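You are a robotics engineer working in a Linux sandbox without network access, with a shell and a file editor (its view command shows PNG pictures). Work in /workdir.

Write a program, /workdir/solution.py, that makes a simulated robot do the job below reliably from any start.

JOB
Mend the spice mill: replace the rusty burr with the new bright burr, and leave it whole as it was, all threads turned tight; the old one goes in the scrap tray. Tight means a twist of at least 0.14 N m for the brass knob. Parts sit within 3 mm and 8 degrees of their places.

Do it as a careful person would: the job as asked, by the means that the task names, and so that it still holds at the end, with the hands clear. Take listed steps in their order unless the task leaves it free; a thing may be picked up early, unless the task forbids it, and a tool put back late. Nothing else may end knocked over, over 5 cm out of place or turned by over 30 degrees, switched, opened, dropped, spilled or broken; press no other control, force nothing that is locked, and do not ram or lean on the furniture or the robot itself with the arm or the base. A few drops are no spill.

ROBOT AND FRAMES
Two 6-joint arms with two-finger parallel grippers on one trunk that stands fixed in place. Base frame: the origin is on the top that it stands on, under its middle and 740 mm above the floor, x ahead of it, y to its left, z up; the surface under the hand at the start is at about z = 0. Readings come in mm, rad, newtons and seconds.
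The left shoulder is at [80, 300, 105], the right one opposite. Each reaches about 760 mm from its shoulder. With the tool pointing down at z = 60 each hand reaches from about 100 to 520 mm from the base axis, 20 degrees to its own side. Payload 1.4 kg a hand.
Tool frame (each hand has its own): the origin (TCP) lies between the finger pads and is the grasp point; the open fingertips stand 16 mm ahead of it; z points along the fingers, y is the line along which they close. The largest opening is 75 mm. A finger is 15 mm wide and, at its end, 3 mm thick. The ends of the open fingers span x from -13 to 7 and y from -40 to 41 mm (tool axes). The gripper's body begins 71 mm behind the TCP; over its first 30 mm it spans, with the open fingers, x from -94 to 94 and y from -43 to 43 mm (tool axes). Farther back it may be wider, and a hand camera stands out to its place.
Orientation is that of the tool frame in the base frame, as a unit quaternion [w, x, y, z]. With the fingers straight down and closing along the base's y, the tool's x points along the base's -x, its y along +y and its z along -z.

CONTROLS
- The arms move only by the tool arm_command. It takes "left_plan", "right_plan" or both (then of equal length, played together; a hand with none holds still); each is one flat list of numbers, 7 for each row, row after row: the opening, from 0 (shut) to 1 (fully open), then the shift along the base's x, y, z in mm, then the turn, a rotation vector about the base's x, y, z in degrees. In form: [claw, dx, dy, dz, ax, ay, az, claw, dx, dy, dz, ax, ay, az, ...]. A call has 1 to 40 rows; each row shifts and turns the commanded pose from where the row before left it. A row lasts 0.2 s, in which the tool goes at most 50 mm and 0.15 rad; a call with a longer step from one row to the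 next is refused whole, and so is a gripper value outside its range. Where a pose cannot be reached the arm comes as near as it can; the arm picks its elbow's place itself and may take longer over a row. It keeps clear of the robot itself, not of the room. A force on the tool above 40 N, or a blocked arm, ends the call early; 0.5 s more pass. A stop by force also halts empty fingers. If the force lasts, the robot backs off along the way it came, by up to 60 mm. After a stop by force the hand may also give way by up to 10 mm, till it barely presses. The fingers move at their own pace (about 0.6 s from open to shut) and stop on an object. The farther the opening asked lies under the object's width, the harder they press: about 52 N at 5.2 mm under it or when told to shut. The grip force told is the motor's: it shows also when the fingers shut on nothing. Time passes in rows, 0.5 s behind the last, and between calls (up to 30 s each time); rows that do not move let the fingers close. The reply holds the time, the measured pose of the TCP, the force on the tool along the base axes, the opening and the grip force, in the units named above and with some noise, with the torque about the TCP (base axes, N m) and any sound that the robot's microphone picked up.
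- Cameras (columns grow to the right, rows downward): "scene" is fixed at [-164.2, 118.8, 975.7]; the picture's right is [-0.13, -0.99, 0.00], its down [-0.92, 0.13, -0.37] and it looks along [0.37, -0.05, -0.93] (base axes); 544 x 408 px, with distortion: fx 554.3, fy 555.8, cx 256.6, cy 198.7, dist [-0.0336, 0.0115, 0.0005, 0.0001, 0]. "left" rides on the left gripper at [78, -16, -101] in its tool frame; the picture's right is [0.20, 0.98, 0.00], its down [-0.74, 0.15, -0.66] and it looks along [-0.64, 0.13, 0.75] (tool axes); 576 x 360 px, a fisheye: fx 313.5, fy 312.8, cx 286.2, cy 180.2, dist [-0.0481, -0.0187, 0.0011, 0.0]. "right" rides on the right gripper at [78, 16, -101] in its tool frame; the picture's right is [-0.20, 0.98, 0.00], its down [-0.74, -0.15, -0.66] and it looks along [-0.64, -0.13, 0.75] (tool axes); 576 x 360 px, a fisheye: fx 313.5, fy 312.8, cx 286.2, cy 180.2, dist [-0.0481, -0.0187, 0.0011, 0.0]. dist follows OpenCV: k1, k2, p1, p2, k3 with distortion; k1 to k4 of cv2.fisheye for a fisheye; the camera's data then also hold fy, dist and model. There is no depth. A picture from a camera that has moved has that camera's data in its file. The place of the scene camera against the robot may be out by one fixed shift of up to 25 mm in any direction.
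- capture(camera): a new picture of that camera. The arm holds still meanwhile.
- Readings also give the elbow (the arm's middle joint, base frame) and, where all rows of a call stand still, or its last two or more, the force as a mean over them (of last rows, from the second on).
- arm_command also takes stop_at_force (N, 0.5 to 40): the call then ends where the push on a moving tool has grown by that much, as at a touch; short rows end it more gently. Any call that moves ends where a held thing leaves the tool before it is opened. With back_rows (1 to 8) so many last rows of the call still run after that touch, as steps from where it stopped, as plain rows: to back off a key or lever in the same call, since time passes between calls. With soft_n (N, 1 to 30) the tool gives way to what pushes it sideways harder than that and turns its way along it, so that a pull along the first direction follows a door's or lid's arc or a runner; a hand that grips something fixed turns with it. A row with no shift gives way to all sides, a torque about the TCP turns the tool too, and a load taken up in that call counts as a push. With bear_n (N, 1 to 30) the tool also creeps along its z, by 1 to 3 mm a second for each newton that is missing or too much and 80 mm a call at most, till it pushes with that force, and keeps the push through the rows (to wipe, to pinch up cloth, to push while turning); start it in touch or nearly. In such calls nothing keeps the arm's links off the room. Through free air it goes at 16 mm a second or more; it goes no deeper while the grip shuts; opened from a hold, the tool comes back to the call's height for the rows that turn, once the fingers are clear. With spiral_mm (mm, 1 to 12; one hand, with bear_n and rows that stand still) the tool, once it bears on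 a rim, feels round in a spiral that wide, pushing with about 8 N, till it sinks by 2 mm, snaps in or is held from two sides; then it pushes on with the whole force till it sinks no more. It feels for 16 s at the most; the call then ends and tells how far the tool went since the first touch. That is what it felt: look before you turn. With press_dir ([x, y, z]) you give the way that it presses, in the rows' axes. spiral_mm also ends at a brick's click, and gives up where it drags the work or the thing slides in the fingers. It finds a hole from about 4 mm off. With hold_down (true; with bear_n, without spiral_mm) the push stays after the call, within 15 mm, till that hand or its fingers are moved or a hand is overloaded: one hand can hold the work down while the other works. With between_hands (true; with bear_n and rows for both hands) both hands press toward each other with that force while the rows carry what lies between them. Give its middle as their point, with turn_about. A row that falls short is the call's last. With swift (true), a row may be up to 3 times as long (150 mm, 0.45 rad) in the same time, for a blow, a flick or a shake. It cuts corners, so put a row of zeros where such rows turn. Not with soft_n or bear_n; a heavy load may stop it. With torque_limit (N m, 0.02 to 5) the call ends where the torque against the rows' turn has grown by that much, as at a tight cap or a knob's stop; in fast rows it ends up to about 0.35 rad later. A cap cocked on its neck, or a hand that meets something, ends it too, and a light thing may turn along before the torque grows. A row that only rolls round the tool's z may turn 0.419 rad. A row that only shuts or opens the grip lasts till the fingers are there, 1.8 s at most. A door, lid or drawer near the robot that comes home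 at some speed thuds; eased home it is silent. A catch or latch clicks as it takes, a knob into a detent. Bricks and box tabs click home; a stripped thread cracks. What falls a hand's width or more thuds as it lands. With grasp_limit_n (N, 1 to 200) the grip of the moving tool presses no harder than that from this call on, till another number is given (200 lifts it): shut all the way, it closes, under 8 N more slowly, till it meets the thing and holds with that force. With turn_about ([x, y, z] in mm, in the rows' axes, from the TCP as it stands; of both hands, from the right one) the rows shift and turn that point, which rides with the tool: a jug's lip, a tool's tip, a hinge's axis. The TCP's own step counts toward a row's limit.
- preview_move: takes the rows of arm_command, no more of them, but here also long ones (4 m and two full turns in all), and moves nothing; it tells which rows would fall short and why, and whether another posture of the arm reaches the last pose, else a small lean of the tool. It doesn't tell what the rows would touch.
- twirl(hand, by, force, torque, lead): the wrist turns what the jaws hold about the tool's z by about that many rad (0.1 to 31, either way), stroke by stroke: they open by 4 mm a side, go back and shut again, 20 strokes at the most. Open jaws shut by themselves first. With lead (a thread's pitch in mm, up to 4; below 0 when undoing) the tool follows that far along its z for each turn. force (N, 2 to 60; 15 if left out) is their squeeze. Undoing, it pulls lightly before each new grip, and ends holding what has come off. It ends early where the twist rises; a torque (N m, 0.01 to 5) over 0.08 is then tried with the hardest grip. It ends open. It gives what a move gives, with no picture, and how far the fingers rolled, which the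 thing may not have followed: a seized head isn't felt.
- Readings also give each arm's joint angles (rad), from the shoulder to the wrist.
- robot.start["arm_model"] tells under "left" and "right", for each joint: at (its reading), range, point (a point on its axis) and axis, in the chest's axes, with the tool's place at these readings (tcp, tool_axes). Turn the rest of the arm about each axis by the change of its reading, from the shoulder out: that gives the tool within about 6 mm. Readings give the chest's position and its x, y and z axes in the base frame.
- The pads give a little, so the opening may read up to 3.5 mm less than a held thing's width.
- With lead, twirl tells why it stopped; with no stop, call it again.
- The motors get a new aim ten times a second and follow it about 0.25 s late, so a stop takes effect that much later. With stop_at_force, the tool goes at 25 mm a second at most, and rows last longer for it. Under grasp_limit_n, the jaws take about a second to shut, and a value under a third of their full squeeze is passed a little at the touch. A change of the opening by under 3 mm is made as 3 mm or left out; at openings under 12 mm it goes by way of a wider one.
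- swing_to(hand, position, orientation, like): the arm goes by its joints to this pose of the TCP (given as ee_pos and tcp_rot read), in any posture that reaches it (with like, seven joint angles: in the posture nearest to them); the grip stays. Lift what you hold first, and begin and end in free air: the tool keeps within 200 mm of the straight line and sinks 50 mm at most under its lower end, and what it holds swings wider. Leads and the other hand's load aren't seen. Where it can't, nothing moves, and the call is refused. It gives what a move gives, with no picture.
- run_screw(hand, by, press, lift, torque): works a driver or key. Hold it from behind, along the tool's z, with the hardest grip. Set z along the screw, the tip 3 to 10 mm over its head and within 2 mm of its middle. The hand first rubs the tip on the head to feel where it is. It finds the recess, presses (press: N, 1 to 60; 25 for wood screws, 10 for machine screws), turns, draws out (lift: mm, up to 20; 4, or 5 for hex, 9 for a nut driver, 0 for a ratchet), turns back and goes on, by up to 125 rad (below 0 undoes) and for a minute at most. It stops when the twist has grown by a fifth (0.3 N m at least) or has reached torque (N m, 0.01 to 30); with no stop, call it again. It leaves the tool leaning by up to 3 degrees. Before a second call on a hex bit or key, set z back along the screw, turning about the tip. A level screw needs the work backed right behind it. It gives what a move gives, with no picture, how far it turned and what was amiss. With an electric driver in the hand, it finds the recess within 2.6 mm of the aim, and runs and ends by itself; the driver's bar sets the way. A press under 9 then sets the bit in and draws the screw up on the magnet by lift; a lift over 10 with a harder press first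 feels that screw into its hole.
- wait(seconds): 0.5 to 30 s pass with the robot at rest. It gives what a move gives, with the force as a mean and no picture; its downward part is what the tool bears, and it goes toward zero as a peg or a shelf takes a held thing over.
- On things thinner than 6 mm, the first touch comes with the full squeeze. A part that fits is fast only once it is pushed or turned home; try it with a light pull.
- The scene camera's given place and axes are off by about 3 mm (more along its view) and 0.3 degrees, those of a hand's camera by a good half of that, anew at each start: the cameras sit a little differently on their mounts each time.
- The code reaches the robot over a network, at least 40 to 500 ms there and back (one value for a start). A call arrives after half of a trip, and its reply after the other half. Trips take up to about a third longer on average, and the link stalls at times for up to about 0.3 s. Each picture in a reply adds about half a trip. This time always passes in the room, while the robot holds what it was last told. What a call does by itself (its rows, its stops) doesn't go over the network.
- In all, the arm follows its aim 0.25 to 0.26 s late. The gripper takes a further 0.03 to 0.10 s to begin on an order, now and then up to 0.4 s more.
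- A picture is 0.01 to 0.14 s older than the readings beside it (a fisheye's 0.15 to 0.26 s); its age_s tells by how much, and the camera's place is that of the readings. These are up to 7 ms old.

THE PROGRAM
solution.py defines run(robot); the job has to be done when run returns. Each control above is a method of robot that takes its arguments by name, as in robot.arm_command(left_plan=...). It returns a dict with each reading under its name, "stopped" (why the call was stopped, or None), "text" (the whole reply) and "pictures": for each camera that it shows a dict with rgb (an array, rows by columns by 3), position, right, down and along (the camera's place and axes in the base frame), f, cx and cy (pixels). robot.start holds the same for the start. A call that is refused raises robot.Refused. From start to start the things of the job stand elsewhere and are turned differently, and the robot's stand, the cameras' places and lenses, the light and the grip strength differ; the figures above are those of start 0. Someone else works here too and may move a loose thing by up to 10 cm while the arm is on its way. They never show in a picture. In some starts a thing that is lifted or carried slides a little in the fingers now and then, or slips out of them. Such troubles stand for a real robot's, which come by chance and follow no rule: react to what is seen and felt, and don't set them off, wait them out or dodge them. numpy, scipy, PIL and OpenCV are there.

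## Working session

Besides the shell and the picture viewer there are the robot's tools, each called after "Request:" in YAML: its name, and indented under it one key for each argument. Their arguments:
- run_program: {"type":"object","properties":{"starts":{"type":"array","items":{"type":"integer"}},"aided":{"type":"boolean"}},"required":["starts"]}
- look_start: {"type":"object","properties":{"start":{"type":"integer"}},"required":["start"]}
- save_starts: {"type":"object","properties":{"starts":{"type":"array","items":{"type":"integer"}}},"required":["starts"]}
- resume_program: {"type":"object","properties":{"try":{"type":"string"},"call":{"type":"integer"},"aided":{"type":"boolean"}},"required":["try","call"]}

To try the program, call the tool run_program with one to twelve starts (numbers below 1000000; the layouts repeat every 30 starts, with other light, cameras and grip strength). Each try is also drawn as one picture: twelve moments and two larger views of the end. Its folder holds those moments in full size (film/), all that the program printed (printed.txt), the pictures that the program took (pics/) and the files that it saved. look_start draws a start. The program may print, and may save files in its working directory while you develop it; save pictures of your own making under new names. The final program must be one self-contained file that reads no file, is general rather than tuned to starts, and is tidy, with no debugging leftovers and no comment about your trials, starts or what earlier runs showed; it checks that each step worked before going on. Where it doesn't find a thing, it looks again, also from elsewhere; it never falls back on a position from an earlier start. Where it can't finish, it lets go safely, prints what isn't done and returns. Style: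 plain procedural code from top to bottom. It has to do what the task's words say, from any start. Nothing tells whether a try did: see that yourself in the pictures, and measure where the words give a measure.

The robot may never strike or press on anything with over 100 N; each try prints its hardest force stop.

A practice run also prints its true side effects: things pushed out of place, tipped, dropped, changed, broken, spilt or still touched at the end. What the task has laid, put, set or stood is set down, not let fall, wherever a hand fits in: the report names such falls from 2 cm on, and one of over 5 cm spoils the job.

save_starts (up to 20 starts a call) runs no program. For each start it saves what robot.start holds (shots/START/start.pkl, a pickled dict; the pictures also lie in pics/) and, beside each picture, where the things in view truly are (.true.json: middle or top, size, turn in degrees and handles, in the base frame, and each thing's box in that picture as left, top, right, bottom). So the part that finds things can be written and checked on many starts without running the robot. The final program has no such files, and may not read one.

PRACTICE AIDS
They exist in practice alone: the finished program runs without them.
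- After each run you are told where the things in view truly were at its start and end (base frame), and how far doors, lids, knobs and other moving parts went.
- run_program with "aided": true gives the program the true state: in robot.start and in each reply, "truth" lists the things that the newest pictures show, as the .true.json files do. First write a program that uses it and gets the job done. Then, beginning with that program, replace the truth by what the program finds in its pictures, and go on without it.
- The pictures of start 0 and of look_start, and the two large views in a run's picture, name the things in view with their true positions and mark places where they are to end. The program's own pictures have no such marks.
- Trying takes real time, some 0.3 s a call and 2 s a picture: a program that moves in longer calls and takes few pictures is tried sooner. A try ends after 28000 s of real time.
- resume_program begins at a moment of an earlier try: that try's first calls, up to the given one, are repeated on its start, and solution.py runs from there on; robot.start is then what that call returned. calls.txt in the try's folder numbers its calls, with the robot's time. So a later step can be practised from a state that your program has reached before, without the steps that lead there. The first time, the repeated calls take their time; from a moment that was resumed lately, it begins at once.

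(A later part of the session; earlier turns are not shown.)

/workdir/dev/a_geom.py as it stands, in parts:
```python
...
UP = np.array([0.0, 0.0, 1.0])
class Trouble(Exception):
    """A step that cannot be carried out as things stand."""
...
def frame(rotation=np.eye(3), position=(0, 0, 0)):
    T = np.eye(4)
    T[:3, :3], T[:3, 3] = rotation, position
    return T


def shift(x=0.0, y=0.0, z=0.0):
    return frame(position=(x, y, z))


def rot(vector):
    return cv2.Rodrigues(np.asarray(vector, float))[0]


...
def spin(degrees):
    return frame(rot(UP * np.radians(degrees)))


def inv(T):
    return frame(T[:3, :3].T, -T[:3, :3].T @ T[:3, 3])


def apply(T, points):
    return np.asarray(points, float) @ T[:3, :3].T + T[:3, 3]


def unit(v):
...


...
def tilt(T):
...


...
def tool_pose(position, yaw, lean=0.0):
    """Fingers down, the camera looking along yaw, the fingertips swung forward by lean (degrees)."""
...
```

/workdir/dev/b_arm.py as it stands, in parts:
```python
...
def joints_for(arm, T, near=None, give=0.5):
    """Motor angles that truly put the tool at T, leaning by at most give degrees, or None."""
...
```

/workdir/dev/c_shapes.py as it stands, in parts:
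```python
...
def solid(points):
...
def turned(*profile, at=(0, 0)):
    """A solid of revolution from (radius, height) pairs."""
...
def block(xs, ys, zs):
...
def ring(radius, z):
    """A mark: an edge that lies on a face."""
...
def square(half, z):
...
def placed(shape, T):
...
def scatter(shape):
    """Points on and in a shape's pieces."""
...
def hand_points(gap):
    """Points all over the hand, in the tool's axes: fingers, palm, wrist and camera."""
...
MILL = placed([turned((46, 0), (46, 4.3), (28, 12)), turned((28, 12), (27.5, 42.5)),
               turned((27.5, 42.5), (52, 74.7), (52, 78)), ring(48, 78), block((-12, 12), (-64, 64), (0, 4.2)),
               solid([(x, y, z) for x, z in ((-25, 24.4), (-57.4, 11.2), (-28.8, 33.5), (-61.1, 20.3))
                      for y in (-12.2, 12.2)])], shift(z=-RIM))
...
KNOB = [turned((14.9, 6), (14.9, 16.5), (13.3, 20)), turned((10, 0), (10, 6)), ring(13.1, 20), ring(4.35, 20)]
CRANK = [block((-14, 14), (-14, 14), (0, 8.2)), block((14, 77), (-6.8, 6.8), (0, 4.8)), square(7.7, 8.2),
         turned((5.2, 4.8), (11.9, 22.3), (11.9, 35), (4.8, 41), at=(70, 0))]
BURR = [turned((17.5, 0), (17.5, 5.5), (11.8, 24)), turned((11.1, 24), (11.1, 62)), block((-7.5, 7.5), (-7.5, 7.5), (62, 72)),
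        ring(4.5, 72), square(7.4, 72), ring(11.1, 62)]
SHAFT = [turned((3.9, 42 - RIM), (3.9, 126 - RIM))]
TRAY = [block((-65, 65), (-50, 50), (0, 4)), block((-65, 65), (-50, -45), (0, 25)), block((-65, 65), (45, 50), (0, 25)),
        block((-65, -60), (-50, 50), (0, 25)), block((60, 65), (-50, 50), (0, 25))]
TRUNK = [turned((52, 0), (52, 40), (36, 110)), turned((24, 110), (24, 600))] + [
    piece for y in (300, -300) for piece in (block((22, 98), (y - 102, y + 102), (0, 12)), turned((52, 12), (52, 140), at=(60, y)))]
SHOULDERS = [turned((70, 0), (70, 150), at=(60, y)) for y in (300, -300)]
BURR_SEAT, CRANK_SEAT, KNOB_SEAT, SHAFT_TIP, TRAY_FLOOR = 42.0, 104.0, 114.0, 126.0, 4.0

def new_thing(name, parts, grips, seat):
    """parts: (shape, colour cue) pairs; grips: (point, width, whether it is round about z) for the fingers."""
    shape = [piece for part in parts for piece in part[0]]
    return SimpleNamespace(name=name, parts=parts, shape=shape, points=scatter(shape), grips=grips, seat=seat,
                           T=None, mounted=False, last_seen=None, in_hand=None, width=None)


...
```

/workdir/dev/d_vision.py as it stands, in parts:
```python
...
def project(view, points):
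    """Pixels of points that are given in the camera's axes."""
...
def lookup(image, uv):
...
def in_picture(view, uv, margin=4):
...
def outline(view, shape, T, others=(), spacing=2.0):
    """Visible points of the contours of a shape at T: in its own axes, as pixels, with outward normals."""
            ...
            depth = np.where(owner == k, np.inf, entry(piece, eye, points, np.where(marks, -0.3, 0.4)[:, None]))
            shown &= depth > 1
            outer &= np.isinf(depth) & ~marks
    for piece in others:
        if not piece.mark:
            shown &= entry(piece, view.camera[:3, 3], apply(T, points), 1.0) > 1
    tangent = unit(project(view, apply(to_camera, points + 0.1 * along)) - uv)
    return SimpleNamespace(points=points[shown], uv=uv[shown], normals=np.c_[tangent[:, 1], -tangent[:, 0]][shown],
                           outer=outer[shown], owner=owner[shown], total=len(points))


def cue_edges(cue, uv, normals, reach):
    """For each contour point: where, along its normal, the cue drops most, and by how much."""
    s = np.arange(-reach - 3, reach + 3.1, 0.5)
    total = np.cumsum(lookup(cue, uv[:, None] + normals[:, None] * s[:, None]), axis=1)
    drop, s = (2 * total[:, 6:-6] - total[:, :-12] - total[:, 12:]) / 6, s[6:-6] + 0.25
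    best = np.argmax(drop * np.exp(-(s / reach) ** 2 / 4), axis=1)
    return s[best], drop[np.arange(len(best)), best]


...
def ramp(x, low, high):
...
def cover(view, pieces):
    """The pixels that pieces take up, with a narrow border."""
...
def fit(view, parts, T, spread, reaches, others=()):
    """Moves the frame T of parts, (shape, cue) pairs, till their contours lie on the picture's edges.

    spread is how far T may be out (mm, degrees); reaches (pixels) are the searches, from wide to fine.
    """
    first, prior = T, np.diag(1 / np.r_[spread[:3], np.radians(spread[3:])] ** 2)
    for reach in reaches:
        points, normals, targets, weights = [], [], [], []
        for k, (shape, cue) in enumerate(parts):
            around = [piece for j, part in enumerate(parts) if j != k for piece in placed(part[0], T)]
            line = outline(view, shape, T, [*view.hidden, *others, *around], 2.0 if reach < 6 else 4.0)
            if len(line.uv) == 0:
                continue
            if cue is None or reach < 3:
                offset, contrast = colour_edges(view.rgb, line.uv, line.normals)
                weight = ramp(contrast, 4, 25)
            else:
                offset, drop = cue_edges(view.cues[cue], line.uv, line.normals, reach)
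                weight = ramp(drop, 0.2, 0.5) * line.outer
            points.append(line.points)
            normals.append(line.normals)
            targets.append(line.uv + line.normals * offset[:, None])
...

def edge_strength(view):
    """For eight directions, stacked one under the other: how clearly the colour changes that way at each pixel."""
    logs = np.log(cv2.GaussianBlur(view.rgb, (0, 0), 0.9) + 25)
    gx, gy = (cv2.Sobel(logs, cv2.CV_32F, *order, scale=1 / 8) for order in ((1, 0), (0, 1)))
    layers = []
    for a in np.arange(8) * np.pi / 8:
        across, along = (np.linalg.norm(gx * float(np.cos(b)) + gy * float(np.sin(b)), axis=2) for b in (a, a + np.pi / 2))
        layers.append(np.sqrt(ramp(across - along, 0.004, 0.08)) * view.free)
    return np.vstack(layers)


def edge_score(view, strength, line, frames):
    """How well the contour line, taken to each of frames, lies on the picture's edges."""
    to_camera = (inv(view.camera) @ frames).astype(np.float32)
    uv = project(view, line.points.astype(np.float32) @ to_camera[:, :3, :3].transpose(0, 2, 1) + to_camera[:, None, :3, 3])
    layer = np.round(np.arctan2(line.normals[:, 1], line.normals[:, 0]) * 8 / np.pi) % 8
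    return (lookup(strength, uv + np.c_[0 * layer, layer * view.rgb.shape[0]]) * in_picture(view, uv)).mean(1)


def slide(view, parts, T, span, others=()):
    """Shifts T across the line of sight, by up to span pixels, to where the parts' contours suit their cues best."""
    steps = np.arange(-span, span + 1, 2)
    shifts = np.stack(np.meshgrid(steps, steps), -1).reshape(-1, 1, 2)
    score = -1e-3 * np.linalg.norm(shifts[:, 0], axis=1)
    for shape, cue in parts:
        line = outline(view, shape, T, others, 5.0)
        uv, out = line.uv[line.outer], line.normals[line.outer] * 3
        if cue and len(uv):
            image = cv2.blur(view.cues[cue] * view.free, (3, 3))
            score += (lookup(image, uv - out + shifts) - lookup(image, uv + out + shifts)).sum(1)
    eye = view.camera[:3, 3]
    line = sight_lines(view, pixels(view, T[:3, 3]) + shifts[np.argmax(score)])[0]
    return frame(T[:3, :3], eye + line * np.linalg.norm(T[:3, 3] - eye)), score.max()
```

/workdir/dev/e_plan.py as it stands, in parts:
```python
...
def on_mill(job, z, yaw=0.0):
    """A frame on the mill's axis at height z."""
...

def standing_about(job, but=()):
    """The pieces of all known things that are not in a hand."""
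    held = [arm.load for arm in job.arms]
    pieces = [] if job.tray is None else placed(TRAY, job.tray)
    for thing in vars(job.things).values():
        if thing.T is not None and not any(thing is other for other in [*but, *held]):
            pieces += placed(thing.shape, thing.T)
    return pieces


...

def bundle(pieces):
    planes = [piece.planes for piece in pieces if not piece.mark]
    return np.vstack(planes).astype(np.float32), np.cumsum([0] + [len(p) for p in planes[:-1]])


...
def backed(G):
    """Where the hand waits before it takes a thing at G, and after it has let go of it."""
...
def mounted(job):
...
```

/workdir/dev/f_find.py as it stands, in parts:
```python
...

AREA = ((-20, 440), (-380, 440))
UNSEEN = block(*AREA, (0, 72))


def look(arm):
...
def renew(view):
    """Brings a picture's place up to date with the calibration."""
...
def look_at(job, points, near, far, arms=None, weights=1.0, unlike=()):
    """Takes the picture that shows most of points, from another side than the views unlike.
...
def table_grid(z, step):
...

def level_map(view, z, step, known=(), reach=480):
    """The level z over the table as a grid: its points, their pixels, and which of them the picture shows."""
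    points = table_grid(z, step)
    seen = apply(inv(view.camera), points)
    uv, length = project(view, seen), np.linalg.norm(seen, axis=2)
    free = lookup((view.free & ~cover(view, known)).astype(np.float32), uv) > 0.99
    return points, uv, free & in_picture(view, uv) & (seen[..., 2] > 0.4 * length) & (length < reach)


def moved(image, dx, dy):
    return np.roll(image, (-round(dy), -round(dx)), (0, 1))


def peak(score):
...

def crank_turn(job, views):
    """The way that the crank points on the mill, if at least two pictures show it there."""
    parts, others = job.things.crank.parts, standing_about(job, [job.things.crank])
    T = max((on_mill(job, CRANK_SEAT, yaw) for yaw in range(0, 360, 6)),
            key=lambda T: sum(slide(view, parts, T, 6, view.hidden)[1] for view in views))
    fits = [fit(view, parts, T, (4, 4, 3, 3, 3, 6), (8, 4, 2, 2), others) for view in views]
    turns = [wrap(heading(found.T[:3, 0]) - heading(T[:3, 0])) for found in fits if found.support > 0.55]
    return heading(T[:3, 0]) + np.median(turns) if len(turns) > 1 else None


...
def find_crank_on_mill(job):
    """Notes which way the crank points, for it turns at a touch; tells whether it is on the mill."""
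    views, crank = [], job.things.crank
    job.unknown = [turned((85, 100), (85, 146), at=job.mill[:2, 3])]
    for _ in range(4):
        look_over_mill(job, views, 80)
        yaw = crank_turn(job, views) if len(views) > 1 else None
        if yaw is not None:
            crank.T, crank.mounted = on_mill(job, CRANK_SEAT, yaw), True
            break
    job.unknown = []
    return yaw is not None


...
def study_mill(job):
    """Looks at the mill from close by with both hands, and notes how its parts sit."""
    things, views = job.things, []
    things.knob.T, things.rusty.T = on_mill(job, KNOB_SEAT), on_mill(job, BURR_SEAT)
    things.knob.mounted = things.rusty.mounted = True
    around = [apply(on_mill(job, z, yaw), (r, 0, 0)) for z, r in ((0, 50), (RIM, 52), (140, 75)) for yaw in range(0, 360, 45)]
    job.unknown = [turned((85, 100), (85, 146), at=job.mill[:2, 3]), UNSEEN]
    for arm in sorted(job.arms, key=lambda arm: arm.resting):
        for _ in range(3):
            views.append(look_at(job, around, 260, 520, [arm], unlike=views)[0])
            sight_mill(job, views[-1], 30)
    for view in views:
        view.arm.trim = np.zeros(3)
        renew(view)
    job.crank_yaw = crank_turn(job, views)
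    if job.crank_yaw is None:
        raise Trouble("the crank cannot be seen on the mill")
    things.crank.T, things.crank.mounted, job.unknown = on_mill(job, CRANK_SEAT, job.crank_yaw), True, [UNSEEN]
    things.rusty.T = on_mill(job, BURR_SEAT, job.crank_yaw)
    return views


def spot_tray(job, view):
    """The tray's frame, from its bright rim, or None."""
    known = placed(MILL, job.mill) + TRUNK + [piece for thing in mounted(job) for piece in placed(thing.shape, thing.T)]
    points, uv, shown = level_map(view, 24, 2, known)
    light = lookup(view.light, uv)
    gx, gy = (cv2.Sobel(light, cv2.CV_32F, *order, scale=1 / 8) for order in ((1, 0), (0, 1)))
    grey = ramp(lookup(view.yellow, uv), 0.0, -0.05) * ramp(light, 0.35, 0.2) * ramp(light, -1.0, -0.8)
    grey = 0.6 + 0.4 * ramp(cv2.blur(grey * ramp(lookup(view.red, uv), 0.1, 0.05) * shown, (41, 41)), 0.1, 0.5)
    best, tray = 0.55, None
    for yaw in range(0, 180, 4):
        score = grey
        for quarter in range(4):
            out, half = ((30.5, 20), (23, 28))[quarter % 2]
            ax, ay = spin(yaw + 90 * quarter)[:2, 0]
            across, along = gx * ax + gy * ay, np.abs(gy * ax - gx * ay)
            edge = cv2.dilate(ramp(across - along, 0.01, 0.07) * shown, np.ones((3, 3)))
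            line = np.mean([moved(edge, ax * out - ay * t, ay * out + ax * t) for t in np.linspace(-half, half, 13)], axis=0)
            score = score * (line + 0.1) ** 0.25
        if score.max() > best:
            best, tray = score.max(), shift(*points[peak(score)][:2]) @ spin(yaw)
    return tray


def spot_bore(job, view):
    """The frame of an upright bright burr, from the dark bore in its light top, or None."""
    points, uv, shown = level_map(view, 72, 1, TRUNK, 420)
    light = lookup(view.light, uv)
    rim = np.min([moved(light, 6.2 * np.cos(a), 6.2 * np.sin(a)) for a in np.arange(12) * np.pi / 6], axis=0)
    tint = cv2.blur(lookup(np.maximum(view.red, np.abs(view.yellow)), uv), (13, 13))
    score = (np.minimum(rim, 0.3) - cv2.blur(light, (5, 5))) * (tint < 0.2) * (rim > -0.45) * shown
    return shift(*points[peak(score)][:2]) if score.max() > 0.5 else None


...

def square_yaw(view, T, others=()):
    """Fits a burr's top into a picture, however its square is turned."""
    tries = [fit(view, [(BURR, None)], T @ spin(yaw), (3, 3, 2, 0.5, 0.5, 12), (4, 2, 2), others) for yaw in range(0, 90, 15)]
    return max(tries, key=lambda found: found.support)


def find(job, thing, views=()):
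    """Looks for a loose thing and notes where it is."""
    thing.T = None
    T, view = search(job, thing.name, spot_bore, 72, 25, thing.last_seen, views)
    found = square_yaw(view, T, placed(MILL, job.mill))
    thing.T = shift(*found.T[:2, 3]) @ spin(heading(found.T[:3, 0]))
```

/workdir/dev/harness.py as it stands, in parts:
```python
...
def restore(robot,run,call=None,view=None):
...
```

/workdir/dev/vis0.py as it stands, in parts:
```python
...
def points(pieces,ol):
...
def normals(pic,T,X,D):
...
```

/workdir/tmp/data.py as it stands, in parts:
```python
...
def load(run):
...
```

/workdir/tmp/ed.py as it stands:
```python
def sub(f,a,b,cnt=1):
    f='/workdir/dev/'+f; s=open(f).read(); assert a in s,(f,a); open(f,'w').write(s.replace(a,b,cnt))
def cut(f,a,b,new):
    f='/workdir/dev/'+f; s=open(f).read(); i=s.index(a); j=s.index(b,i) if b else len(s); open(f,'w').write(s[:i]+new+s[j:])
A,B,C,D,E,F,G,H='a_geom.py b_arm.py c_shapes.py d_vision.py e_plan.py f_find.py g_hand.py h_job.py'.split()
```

View /workdir/tmp/m.png

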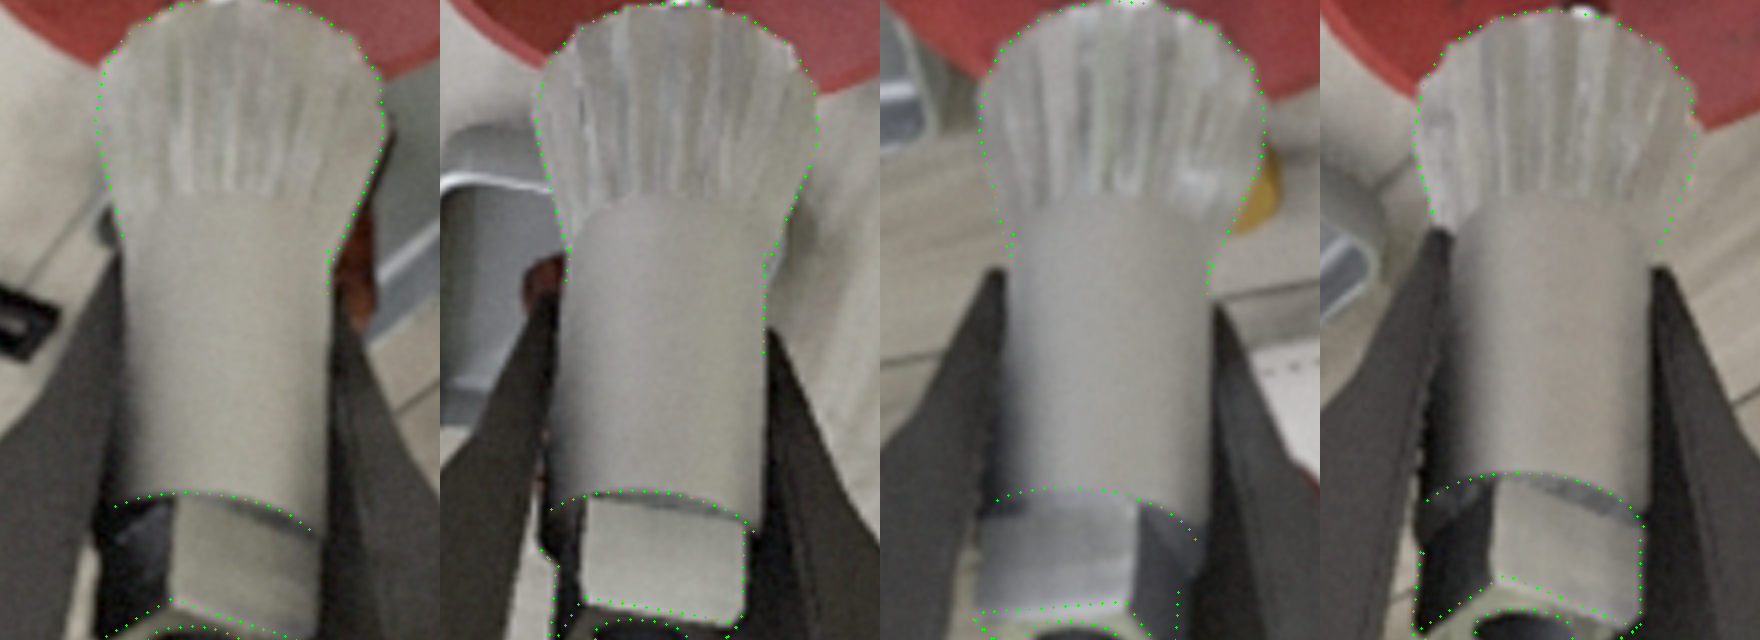

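```bash
cd /workdir && for v in "17.5 11.8 5.5 62" "17.1 11.8 5.5 62" "16.9 11.5 5.5 62" "17.1 11.5 4.5 62" "17.1 11.5 5.5 61.5"; do set -- $v; echo $v; Q=1 ONLY=bright PRE="BURR[:]=[turned(($1,0),($1,$3),($2,24)),turned((11.1,24),(11.1,$4)),block((-7.5,7.5),(-7.5,7.5),($4,72)),ring(4.5,72),square(7.4,72),ring(11.1,$4)]" python3 tmp/a6.py 025_start4 026_start0 026_start1 026_start10 026_start13 026_start25; done; grep -h -A12 '"bright burr"' shots/4/pics/*scene.true.json | tr -d ' \n' | cut -c1-300
```

```text
17.5 11.8 5.5 62
bright 15 [ 2.64  0.2  -1.29] [1.09 0.75 0.33]
17.1 11.8 5.5 62
bright 15 [ 1.92  0.21 -0.86] [1.03 0.77 0.28]
16.9 11.5 5.5 62
bright 15 [ 1.6   0.24 -0.78] [1.12 0.77 0.39]
17.1 11.5 4.5 62
bright 15 [ 1.8   0.24 -0.84] [1.13 0.77 0.42]
17.1 11.5 5.5 61.5
bright 15 [ 2.84  0.28 -1.52] [1.07 0.75 0.38]
{"time_s":0.0,"things":[{"name":"brightburr","centre":[207.0,135.0,36.0],"size":[36.0,36.0,72.0],"yaw":-97.0,"tilt":0,"foot_top_z":[0.0,72.0],"box":[195,147,212,171]},{"name":"millcrank","centre":[235.0,-5.0,123.0],"size":[96.0,28.0,41.0],"yaw":-90.0,"tilt":4,"foot_top_z":[99.0,147.0],"box":[239,164
```

```bash
cd /workdir && for v in "17.2 11.8 5.5 62.5 72" "17.1 11.6 5.5 62.6 72" "17.1 11.6 5.5 62.3 72.5" "17.1 11.6 5.5 62.8 72.6"; do set -- $v; echo $v; Q=1 ONLY=bright PRE="BURR[:]=[turned(($1,0),($1,$3),($2,24)),turned((11.1,24),(11.1,$4)),block((-7.5,7.5),(-7.5,7.5),($4,$5)),ring(4.5,$5),square(7.4,$5),ring(11.1,$4)]" python3 tmp/a6.py 025_start4 026_start0 026_start1 026_start10 026_start13 026_start25; done
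```

```text
17.2 11.8 5.5 62.5 72
bright 15 [ 1.65  0.21 -0.78] [1.21 0.75 0.35]
17.1 11.6 5.5 62.6 72
bright 15 [ 1.36  0.22 -0.62] [1.25 0.74 0.55]
17.1 11.6 5.5 62.3 72.5
bright 15 [ 2.43  0.25 -1.65] [1.26 0.77 0.29]
17.1 11.6 5.5 62.8 72.6
bright 15 [ 2.26  0.24 -1.56] [1.12 0.75 0.69]
```

```bash
cd /workdir && for v in "17.1 11.6 5.5 62.2 71.6" "17.2 11.6 5.5 62 71.4"; do set -- $v; echo $v; ONLY=bright PRE="BURR[:]=[turned(($1,0),($1,$3),($2,24)),turned((11.1,24),(11.1,$4)),block((-7.5,7.5),(-7.5,7.5),($4,$5)),ring(4.5,$5),square(7.4,$5),ring(11.1,$4)]" python3 tmp/a6.py 025_start4 026_start0 026_start1 026_start10 026_start13 026_start25 | cut -d' ' -f1-3,8- | sed 's/.*True//' | tr '\n' ';' | sed 's/tilt[^;]*//g'; echo; done
```

```text
17.1 11.6 5.5 62.2 71.6
bright 15 [ [1.26 0.74 0.64]; err [-0.1 -0.2 -0.2] ; err [ 2.6  0.6 -1. ] ; err [ 0.7  0.6 -0.1] ; err [-0.1 -0.7 -0.2] ; err [0.6 0.1 0.4] ; err [0.2 0.3 0.6] ; err [ 0.1  0.2 -0.1] ; err [ 2.5  1.9 -0.1] ; err [ 2.8  1.9 -0.1] ; err [ 0.9 -0.  -0.5] ; err [ 3.1 -0.4 -0.2] ; err [ 2.8 -0.3 -0.7] ; err [ 0.1 -0.1 -0.6] ; err [ 2.7 -0.2 -1.7] ; err [ 0.2 -0.4  1.2] ;;;
17.2 11.6 5.5 62 71.4
bright 15 [ [1.46 0.73 0.75]; err [-0.1 -0.3 -0. ] ; err [0.4 0.5 0.3] ; err [0.7 0.6 0.1] ; err [-0.  -0.7  0. ] ; err [0.4 0.1 0.6] ; err [0.2 0.3 0.8] ; err [0.1 0.2 0.1] ; err [2.5 1.9 0.1] ; err [2.8 1.8 0.1] ; err [ 0.9 -0.  -0.3] ; err [ 3.1 -0.3 -0. ] ; err [ 4.8 -0.4 -1.9] ; err [ 0.3 -0.1 -0.6] ; err [ 2.7 -0.2 -1.4] ; err [ 0.3 -0.3  1.2] ;;;
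```

```bash
cd /workdir && cat > tmp/slips.py <<'E'
import pickle,sys,glob,numpy as np
for run in sys.argv[1:] or sorted(glob.glob('runs/*')):
    try: st,L=pickle.load(open(f'{run}/log.pkl','rb'))
    except Exception: continue
    for i,(n,kw,r) in enumerate(L):
        if 'left the tool' in (r.get('text') or ''):
            side='left' if 'left_plan' in kw else 'right'
            prev=next((L[j][2] for j in range(i-1,-1,-1) if side+'_ee_pos' in L[j][2]),st)
            def tr(r): return {t['name']:(t['centre'],t['yaw'],t['tilt']) for t in r.get('truth') or [] if 'centre' in t}
            a={};b={}
            for j in range(max(0,i-6),i): a.update(tr(L[j][2]))
            for j in range(i,min(len(L),i+8)): b.update(tr(L[j][2]))
            ch=[(k,a[k],b[k]) for k in a if k in b and np.abs(np.subtract(a[k][0],b[k][0])).max()>3]
            print(run[5:],i+1,side,np.round(prev[side+'_ee_pos']),'>',np.round(r[side+'_ee_pos']),(r['stopped'] or '')[:18],'/',len(kw[side+'_plan'])//7,ch)
E
python3 tmp/slips.py | cut -c1-260
```

```text
Traceback (most recent call last):
  File "/workdir/tmp/slips.py", line 5, in <module>
    for i,(n,kw,r) in enumerate(L):
          ^^^^^^^^
ValueError: too many values to unpack (expected 3)
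```

```bash
cd /workdir && sed -i 's/    for i,(n,kw,r) in enumerate(L):/    if not L or len(L[0])!=3: continue\n    for i,(n,kw,r) in enumerate(L):/' tmp/slips.py && python3 tmp/slips.py 2>&1 | cut -c1-260
```

```text
011_start4 268 left [215. 128.  67.] > [211. 130. 199.] stopped in row 6 ( / 7 [('bright burr', ([207.0, 138.0, 36.0], -106.0, 1), ([281.0, 134.0, 13.0], 73.0, 96))]
026_start25 128 left [241.  79. 165.] > [232. 164. 162.] stopped in row 9 ( / 21 [('brass knob', ([237.0, 75.0, 152.0], -56.0, 1), ([275.0, 300.0, 15.0], -172.0, 90))]
026_start25 256 left [195. 244.  16.] > [198. 242.  42.] stopped in row 6 ( / 6 [('mill crank', ([223.0, 263.0, 21.0], 36.0, 0), ([227.0, 257.0, 21.0], 30.0, 0))]
026_start7 103 right [186. -19. 148.] > [ 240. -109.  208.] stopped in row 11  / 32 []
```

```bash
cd /workdir && cat > tmp/b2.py <<'E'
exec(open('/workdir/tmp/core.py').read())
job=restore(None,'026_start1',view=30); arm=job.arms[0]; base=arm.points[0]
for z in (17,50):
  print('z',z)
  for r in (160,220,280,340,400):
    s=''
    for turn in (0,30,60,90,120,150):
        ok=[l for l in range(-60,66,5) if (G:=tool_pose((base[0]+r*.866,base[1]-r*.5,z),-30+turn,l)) is not None and joints_for(arm,G) is not None and joints_for(arm,backed(G),give=12) is not None]
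        s+=f" t{turn}:{(min(ok),max(ok)) if ok else None}"
    print(r,s)
p=hand_points(50); p=p[p[:,2]<-20]
for z in (16.5,28,48,57): print(z,[l for l in range(-70,71) if apply(tool_pose((0,0,z),0,l),p)[:,2].min()>6][::1][0],[l for l in range(-70,71) if apply(tool_pose((0,0,z),0,l),p)[:,2].min()>6][-1])
print(np.degrees(arm.limits))
E
python3 tmp/b2.py
```

```text
z 17
160  t0:(-45, 50) t30:(-50, 65) t60:(-60, 55) t90:(-60, 35) t120:(-60, 10) t150:(-60, -25)
220  t0:(-40, 50) t30:(-40, 60) t60:(-55, 65) t90:(-60, 40) t120:(-60, 5) t150:None
280  t0:(-30, 60) t30:(-35, 65) t60:(-50, 65) t90:(-60, 45) t120:(-60, 5) t150:None
340  t0:(-20, 65) t30:(-25, 65) t60:(-40, 65) t90:(-60, 50) t120:(-60, 5) t150:None
400  t0:(-10, 65) t30:(-15, 65) t60:(-25, 65) t90:(-60, 55) t120:(-60, 0) t150:None
z 50
160  t0:(-35, 50) t30:(-40, 65) t60:(-50, 55) t90:(-60, 35) t120:(-60, 10) t150:(-60, -25)
220  t0:(-30, 60) t30:(-35, 65) t60:(-45, 65) t90:(-60, 40) t120:(-60, 5) t150:(-55, -50)
280  t0:(-25, 65) t30:(-25, 65) t60:(-40, 65) t90:(-60, 45) t120:(-60, 5) t150:None
340  t0:(-15, 65) t30:(-20, 65) t60:(-30, 65) t90:(-60, 50) t120:(-60, 5) t150:None
400  t0:(-5, 65) t30:(-10, 65) t60:(-20, 65) t90:(-60, 55) t120:(-60, 0) t150:None
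16.5 -36 45
28 -42 50
48 -53 59
57 -58 63
[[-148.  173.]
 [ -88.  118.]
 [   2.  175.]
 [ -88.   88.]
 [   2.  178.]
 [-118.  118.]]
```

```bash
cd /workdir && cat > tmp/e1.py <<'E'
exec(open('/workdir/tmp/ed.py').read())
sub(C,'''BURR = [turned((17.5, 0), (17.5, 5.5), (11.8, 24)), turned((11.1, 24), (11.1, 62)), block((-7.5, 7.5), (-7.5, 7.5), (62, 72)),
        ring(4.5, 72), square(7.4, 72), ring(11.1, 62)]''','''BURR = [turned((17.2, 0), (17.2, 5.5), (11.6, 24)), turned((11.1, 24), (11.1, 62)),
        block((-7.5, 7.5), (-7.5, 7.5), (62, 71.5)), ring(4.5, 71.5), square(7.4, 71.5), ring(11.1, 62)]''')
cut(C,'def new_thing(',None,'''def new_thing(name, parts, grips, rests):
    """A loose part of the mill.

    parts: (shape, colour cue) pairs; grips: (point, width, whether it is round about z) for the fingers;
    rests: the turns (degrees) from upright in which it stays lying.
    """
    shape = [piece for part in parts for piece in part[0]]
    points = scatter(shape)
    return SimpleNamespace(name=name, parts=parts, shape=shape, points=points, middle=(points.min(0) + points.max(0)) / 2,
                           grips=grips, rests=[frame(rot(np.radians(turn))) for turn in [(0, 0, 0), *rests]],
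                           T=None, mounted=False, last_seen=None, in_hand=None, grip=None, width=None)


def new_things():
    burr = [((0, 0, 48), 22, True), ((0, 0, 57), 22, True)], [(0, 96.5, 0)]
    return SimpleNamespace(
        knob=new_thing("knob", [(KNOB, "brass")], [((0, 0, 12), 30, True)], [(0, 90, 0), (0, 180, 0)]),
        crank=new_thing("crank", [(CRANK[:3], "black"), (CRANK[3:], "wood")], [((0, 0, 4), 28, False), ((70, 0, 29), 24, True)],
                        [(92, 0, 0), (-92, 0, 0), (0, -157.5, 0)]),
        rusty=new_thing("rusty burr", [(BURR, "rust")], *burr),
        bright=new_thing("bright burr", [(BURR, None)], *burr))


def resting(thing, attitude, spot):
    """The frame of a thing that lies in that attitude with its middle over spot."""
    turn = frame(attitude[:3, :3])
    x, y, _ = apply(turn, thing.middle)
    return shift(*spot - np.array([x, y, apply(turn, thing.points)[:, 2].min()])) @ turn


def settled(thing, T, floor):
    """Where a thing comes to rest that is let go at T, close above the height floor."""
    turn = min((tilt(rest) - tilt(T) for rest in thing.rests), key=abs)
    attitude = frame(rot(unit(np.cross(UP, T[:3, 2])) * np.radians(turn))) @ T
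    return resting(thing, attitude, np.r_[apply(T, thing.middle)[:2], floor])


''')
cut(D,'def edge_strength(','def slide(','''def edge_strength(view):
    """For eight directions, stacked one under the other: how clearly the colour changes that way at each pixel."""
    logs = np.log(cv2.GaussianBlur(view.rgb, (0, 0), 0.9) + 25)
    gx, gy = (cv2.Sobel(logs, cv2.CV_32F, *order, scale=1 / 8) for order in ((1, 0), (0, 1)))
    layers = []
    for a in np.arange(8) * np.pi / 8:
        across, along = (np.linalg.norm(gx * float(np.cos(b)) + gy * float(np.sin(b)), axis=2) for b in (a, a + np.pi / 2))
        layers.append(np.sqrt(ramp(across - along, 0.004, 0.08)) * view.free)
    return np.vstack(layers)


def likeness(view, strength, parts, frames, others=()):
    """How well parts at each of frames, which differ by shifts only, suit the picture's edges and colours."""
    T, scores = frames[len(frames) // 2], [np.zeros((len(frames), 0))]
    to_camera = (inv(view.camera) @ frames).astype(np.float32)
    for cue, line in outlines(view, parts, T, others, 4.0):
        uv = project(view, line.points.astype(np.float32) @ to_camera[0, :3, :3].T + to_camera[:, None, :3, 3])
        layer = np.round(np.arctan2(line.normals[:, 1], line.normals[:, 0]) * 8 / np.pi) % 8
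        score = lookup(strength, uv + np.c_[0 * layer, layer * view.rgb.shape[0]])
        if cue:
            inside, outside = (lookup(view.cues[cue], uv + side * line.normals) for side in (-3, 3))
            score = 0.6 * score + 0.4 * (inside - outside * line.outer)
        scores.append(score * in_picture(view, uv))
    return np.hstack(scores).sum(1) / (np.hstack(scores).shape[1] + 8)


''')
sub(D,'''def cue_edges(''','''def outlines(view, parts, T, others, spacing):
    """The colour cue and the outline of each of parts, (shape, cue) pairs, that shows."""
    for k, (shape, cue) in enumerate(parts):
        around = [piece for j, part in enumerate(parts) if j != k for piece in placed(part[0], T)]
        line = outline(view, shape, T, [*others, *around], spacing)
        if len(line.uv):
            yield cue, line


def cue_edges(''')
sub(D,'''        for k, (shape, cue) in enumerate(parts):
            around = [piece for j, part in enumerate(parts) if j != k for piece in placed(part[0], T)]
            line = outline(view, shape, T, [*view.hidden, *others, *around], 2.0 if reach < 6 else 4.0)
            if len(line.uv) == 0:
                continue
            if cue is None''','''        for cue, line in outlines(view, parts, T, [*view.hidden, *others], 2.0 if reach < 6 else 4.0):
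            if cue is None''')
sub(D,''',
                           outer=outer[shown], owner=owner[shown], total=len(points))''',''',
                           outer=outer[shown])''')
E
python3 tmp/e1.py; grep -n "\.seat\|edge_score\|\.owner\|\.total" dev/[a-h]_*.py
```

```text
dev/g_hand.py:38:        scores = edge_score(view, strength, outline(view, thing.shape, T, view.hidden, 3.0), slides @ T)
```

```bash
cd /workdir && cat > tmp/e2.py <<'E'
exec(open('/workdir/tmp/ed.py').read())
cut(D,'def edge_strength(','def slide(','''def edge_strength(view, mask=True, grow=1):
    """For eight directions, stacked one under the other: how clearly the colour changes that way at each pixel."""
    logs = np.log(cv2.GaussianBlur(view.rgb, (0, 0), 0.9) + 25)
    gx, gy = (cv2.Sobel(logs, cv2.CV_32F, *order, scale=1 / 8) for order in ((1, 0), (0, 1)))
    layers = []
    for a in np.arange(8) * np.pi / 8:
        across, along = (np.linalg.norm(gx * float(np.cos(b)) + gy * float(np.sin(b)), axis=2) for b in (a, a + np.pi / 2))
        layers.append(np.sqrt(ramp(across - along, 0.004, 0.08)) * (view.free & mask))
    return cv2.dilate(np.vstack(layers), np.ones((grow, grow)))


def likeness(view, strength, parts, T, shifts=np.zeros((1, 3)), others=()):
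    """How well parts, moved from T by each of shifts, suit the picture's edges and colours."""
    to_camera, total, count = inv(view.camera), np.zeros(len(shifts)), 8
    for cue, line in outlines(view, parts, T, others, 4.0):
        seen = apply(to_camera @ T, line.points) + (shifts @ to_camera[:3, :3].T)[:, None]
        uv = project(view, seen.astype(np.float32))
        layer = np.round(np.arctan2(line.normals[:, 1], line.normals[:, 0]) * 8 / np.pi) % 8
        score = lookup(strength, uv + np.c_[0 * layer, layer * view.rgb.shape[0]])
        if cue:
            inside, outside = (lookup(view.cues[cue], uv + side * line.normals) for side in (-3, 3))
            score = 0.6 * score + 0.4 * (inside - outside * line.outer)
        total, count = total + (score * in_picture(view, uv)).sum(1), count + len(line.uv)
    return total / count


''')
sub(F,'AREA = ((-20, 440), (-380, 440))','AREA = ((-40, 480), (-480, 480))')
sub(F,'''def level_map(view, z, step, known=(), reach=480):
    """The level z over the table as a grid: its points, their pixels, and which of them the picture shows."""
    points = table_grid(z, step)
    seen = apply(inv(view.camera), points)
    uv, length = project(view, seen), np.linalg.norm(seen, axis=2)
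    free = lookup((view.free & ~cover(view, known)).astype(np.float32), uv) > 0.99
    return points, uv, free & in_picture(view, uv) & (seen[..., 2] > 0.4 * length) & (length < reach)
''','''def level_map(view, z, step, known=(), reach=480):
    """The level z over the table as a grid: its points, their pixels, and which of them the picture shows."""
    points = table_grid(z, step)
    seen = apply(inv(view.camera), points)
    uv, length = project(view, seen), np.linalg.norm(seen, axis=2)
    free = lookup((view.free & ~cover(view, known)).astype(np.float32), uv) > 0.99
    return points, uv, free & in_picture(view, uv) & (seen[..., 2] > 0.4 * length) & (length < reach)


def near_to(points, near, radius=36):
    """Which of points lie over or under the surroundings of near; all do where near is None."""
    return near is None or np.linalg.norm(points[..., :2] - near[:2], axis=-1) < radius
''')
sub(F,'''def spot_tray(job, view):''','''def spot_tray(job, view, near=None):''')
sub(F,'''    grey = 0.6 + 0.4 * ramp(cv2.blur(grey * ramp(lookup(view.red, uv), 0.1, 0.05) * shown, (41, 41)), 0.1, 0.5)
    best, tray = 0.55, None
    for yaw in range(0, 180, 4):
        score = grey
''','''    grey = 0.6 + 0.4 * ramp(cv2.blur(grey * ramp(lookup(view.red, uv), 0.1, 0.05) * shown, (41, 41)), 0.1, 0.5)
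    best, tray = 0.55, None
    for yaw in range(0, 180, 4):
        score = grey * near_to(points, near)
''')
cut(F,'def spot_bore(',None,'''def square_yaw(view, T, others=()):
    """Fits a burr's top into a picture, however its square is turned."""
    tries = [fit(view, [(BURR, None)], T @ spin(yaw), (3, 3, 2, 0.5, 0.5, 12), (4, 2, 2), others) for yaw in range(0, 90, 15)]
    return max(tries, key=lambda found: found.support)


def floor_at(job, point):
    in_tray = job.tray is not None and np.all(np.abs(apply(inv(job.tray), point)[:2]) < (60, 45))
    return TRAY_FLOOR * in_tray


def spot_bore(job, view, near=None):
    """The frame of the bright burr where it stands upright, from the dark bore in its light top; or None."""
    points, uv, shown = level_map(view, 71.5, 1, TRUNK, 420)
    light = lookup(view.light, uv)
    rim = np.min([moved(light, 6.2 * np.cos(a), 6.2 * np.sin(a)) for a in np.arange(12) * np.pi / 6], axis=0)
    tint = cv2.blur(lookup(np.maximum(view.red, np.abs(view.yellow)), uv), (13, 13))
    score = (np.minimum(rim, 0.3) - cv2.blur(light, (5, 5))) * (tint < 0.2) * (rim > -0.45) * shown * near_to(points, near)
    if score.max() < 0.5:
        return None
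    found = square_yaw(view, shift(*points[peak(score)][:2]), placed(MILL, job.mill))
    return found.T if found.support > 0.4 else None


def spot_lying(job, view, thing, near=None):
    """The frame of a thing in whichever attitude of rest suits the picture best; None if none does."""
    known = placed(MILL + SHAFT, job.mill) + TRUNK + placed_things(job, [thing])
    points, uv, shown = level_map(view, 12, 3, known, 380)
    cue = thing.parts[0][1]
    if cue:
        shown &= cv2.dilate(cv2.blur(lookup(view.cues[cue], uv) * shown, (3, 3)), np.ones((17, 17))) > 0.5
    spots = points[shown & near_to(points, near)] * (1, 1, 0)
    tiles = (spots[:, :2] - spots[:, :2].min(0, initial=1000)) // 75 @ (1, 100)
    uncovered, starts = ~cover(view, known), []
    coarse, fine = edge_strength(view, uncovered, 3), edge_strength(view, uncovered)
    for tile in np.unique(tiles):
        middle = spots[tiles == tile].mean(0)
        shifts = spots[tiles == tile] - middle
        for rest in thing.rests:
            for yaw in range(0, 360, 12):
                T = resting(thing, spin(yaw) @ rest, middle + floor_at(job, middle) * UP)
                scores = likeness(view, coarse, thing.parts, T, shifts)
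                starts.append((scores.max(), shift(*shifts[np.argmax(scores)]) @ T))
    best, lying = LIKELY, None
    for _, T in sorted(starts, key=lambda start: -start[0])[:10]:
        T = fit(view, thing.parts, T, (5, 5, 2, 2, 2, 8), (4, 2, 2, 2), known).T
        score = likeness(view, fine, thing.parts, T, others=known + view.hidden)[0]
        if score > best:
            best, lying = score, T
    return lying


def search(job, name, spot, middle, size, around, views=()):
    """Looks over the table, from around on, till spot finds a frame that a second, closer look bears out.

    middle is the point of the thing, in its own axes, that both looks must agree on.
    """
    cells = table_grid(30, 30).reshape(-1, 3)
    weights = 1 / (1 + (np.linalg.norm(cells[:, :2] - around[:2], axis=1) / 110) ** 4)
    views, tried = list(views), []
    for _ in range(16 + len(views)):
        if views:
            view = views.pop()
            renew(view)
        else:
            view, quality = look_at(job, cells, 300, 450, weights=weights, unlike=tried[-2:])
            weights = weights * (1 - 0.85 * np.minimum(1.5 * quality, 1))
            tried.append(view)
        first = spot(view, None)
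        if first is not None:
            there = apply(first, middle)
            patch = there + [(x, y, z) for x in (-size, 0, size) for y in (-size, 0, size) for z in (0, 30)]
            second = spot(look_at(job, patch, 170 + size, 500, unlike=[view])[0], there)
            if second is not None and np.linalg.norm(apply(second, middle) - there) < size / 2:
                return second
    raise Trouble(f"the {name} cannot be found")


def find_tray(job, views=()):
    around = (job.mill if job.tray is None else job.tray)[:3, 3]
    job.tray = search(job, "scrap tray", lambda view, near: spot_tray(job, view, near), (0, 0, 0), 70, around, views)


def find(job, thing, views=()):
    """Looks for a loose thing and notes where it is."""
    def spot(view, near):
        standing = spot_bore(job, view, near) if thing is job.things.bright else None
        return spot_lying(job, view, thing, near) if standing is None and thing.last_seen is not None else standing

    around = job.mill[:3, 3] if thing.last_seen is None else thing.last_seen
    T = search(job, thing.name, spot, thing.middle, 36, around, views)
    thing.T = settled(thing, T, floor_at(job, apply(T, thing.middle)))


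''')
sub(F,'''UNSEEN = block(*AREA, (0, 72))
''','''UNSEEN = block(*AREA, (0, 72))
LIKELY = 0.45
''')
sub(F,'''    known = placed(MILL, job.mill) + TRUNK + [piece for thing in mounted(job) for piece in placed(thing.shape, thing.T)]
''','''    known = placed(MILL, job.mill) + TRUNK + [piece for thing in mounted(job) for piece in placed(thing.shape, thing.T)]
''')
cut(E,'def standing_about(','def bundle(','''def placed_things(job, but=()):
    """The pieces of all parts whose places are known and that are not in a hand."""
    left_out = [*but, *(arm.load for arm in job.arms)]
    return [piece for thing in vars(job.things).values() if thing.T is not None and not any(thing is other for other in left_out)
            for piece in placed(thing.shape, thing.T)]


def standing_about(job, but=()):
    return placed_things(job, but) + ([] if job.tray is None else placed(TRAY, job.tray))


def lost(job):
    return [thing for thing in vars(job.things).values() if thing.T is None]


def obstacles(job, but=(), mill=True):
    """What the hand must not touch. It also keeps to the near side of the work, where the leaflet does not stand."""
    pieces = standing_about(job, but) + TRUNK + SHOULDERS + job.unknown
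    if lost(job) or job.tray is None:
        pieces.append(UNSEEN)
    if mill and job.mill is not None:
        pieces += placed(MILL + SHAFT, job.mill)
    frames = [job.mill, job.tray] + [thing.T for thing in vars(job.things).values()]
    far = max([250] + [T[0, 3] for T in frames if T is not None]) + 80
    pieces.append(solid([(x, y, z) for x, z in ((far, 0), (far + 180, 500), (1000, 0), (1000, 500)) for y in (-900, 900)]))
    return bundle(pieces)


''')
sub(F,'job.unknown = [turned((85, 100), (85, 146), at=job.mill[:2, 3]), UNSEEN]','job.unknown = [crank_sweep(job)]')
sub(F,'job.unknown = [turned((85, 100), (85, 146), at=job.mill[:2, 3])]','job.unknown = [crank_sweep(job)]')
sub(F,'on_mill(job, CRANK_SEAT, job.crank_yaw), True, [UNSEEN]','on_mill(job, CRANK_SEAT, job.crank_yaw), True, []')
sub(F,'''def crank_turn(''','''def crank_sweep(job):
    return turned((85, 100), (85, 146), at=job.mill[:2, 3])


def crank_turn(''')
E
python3 tmp/e2.py
```

```text
(no output)
```

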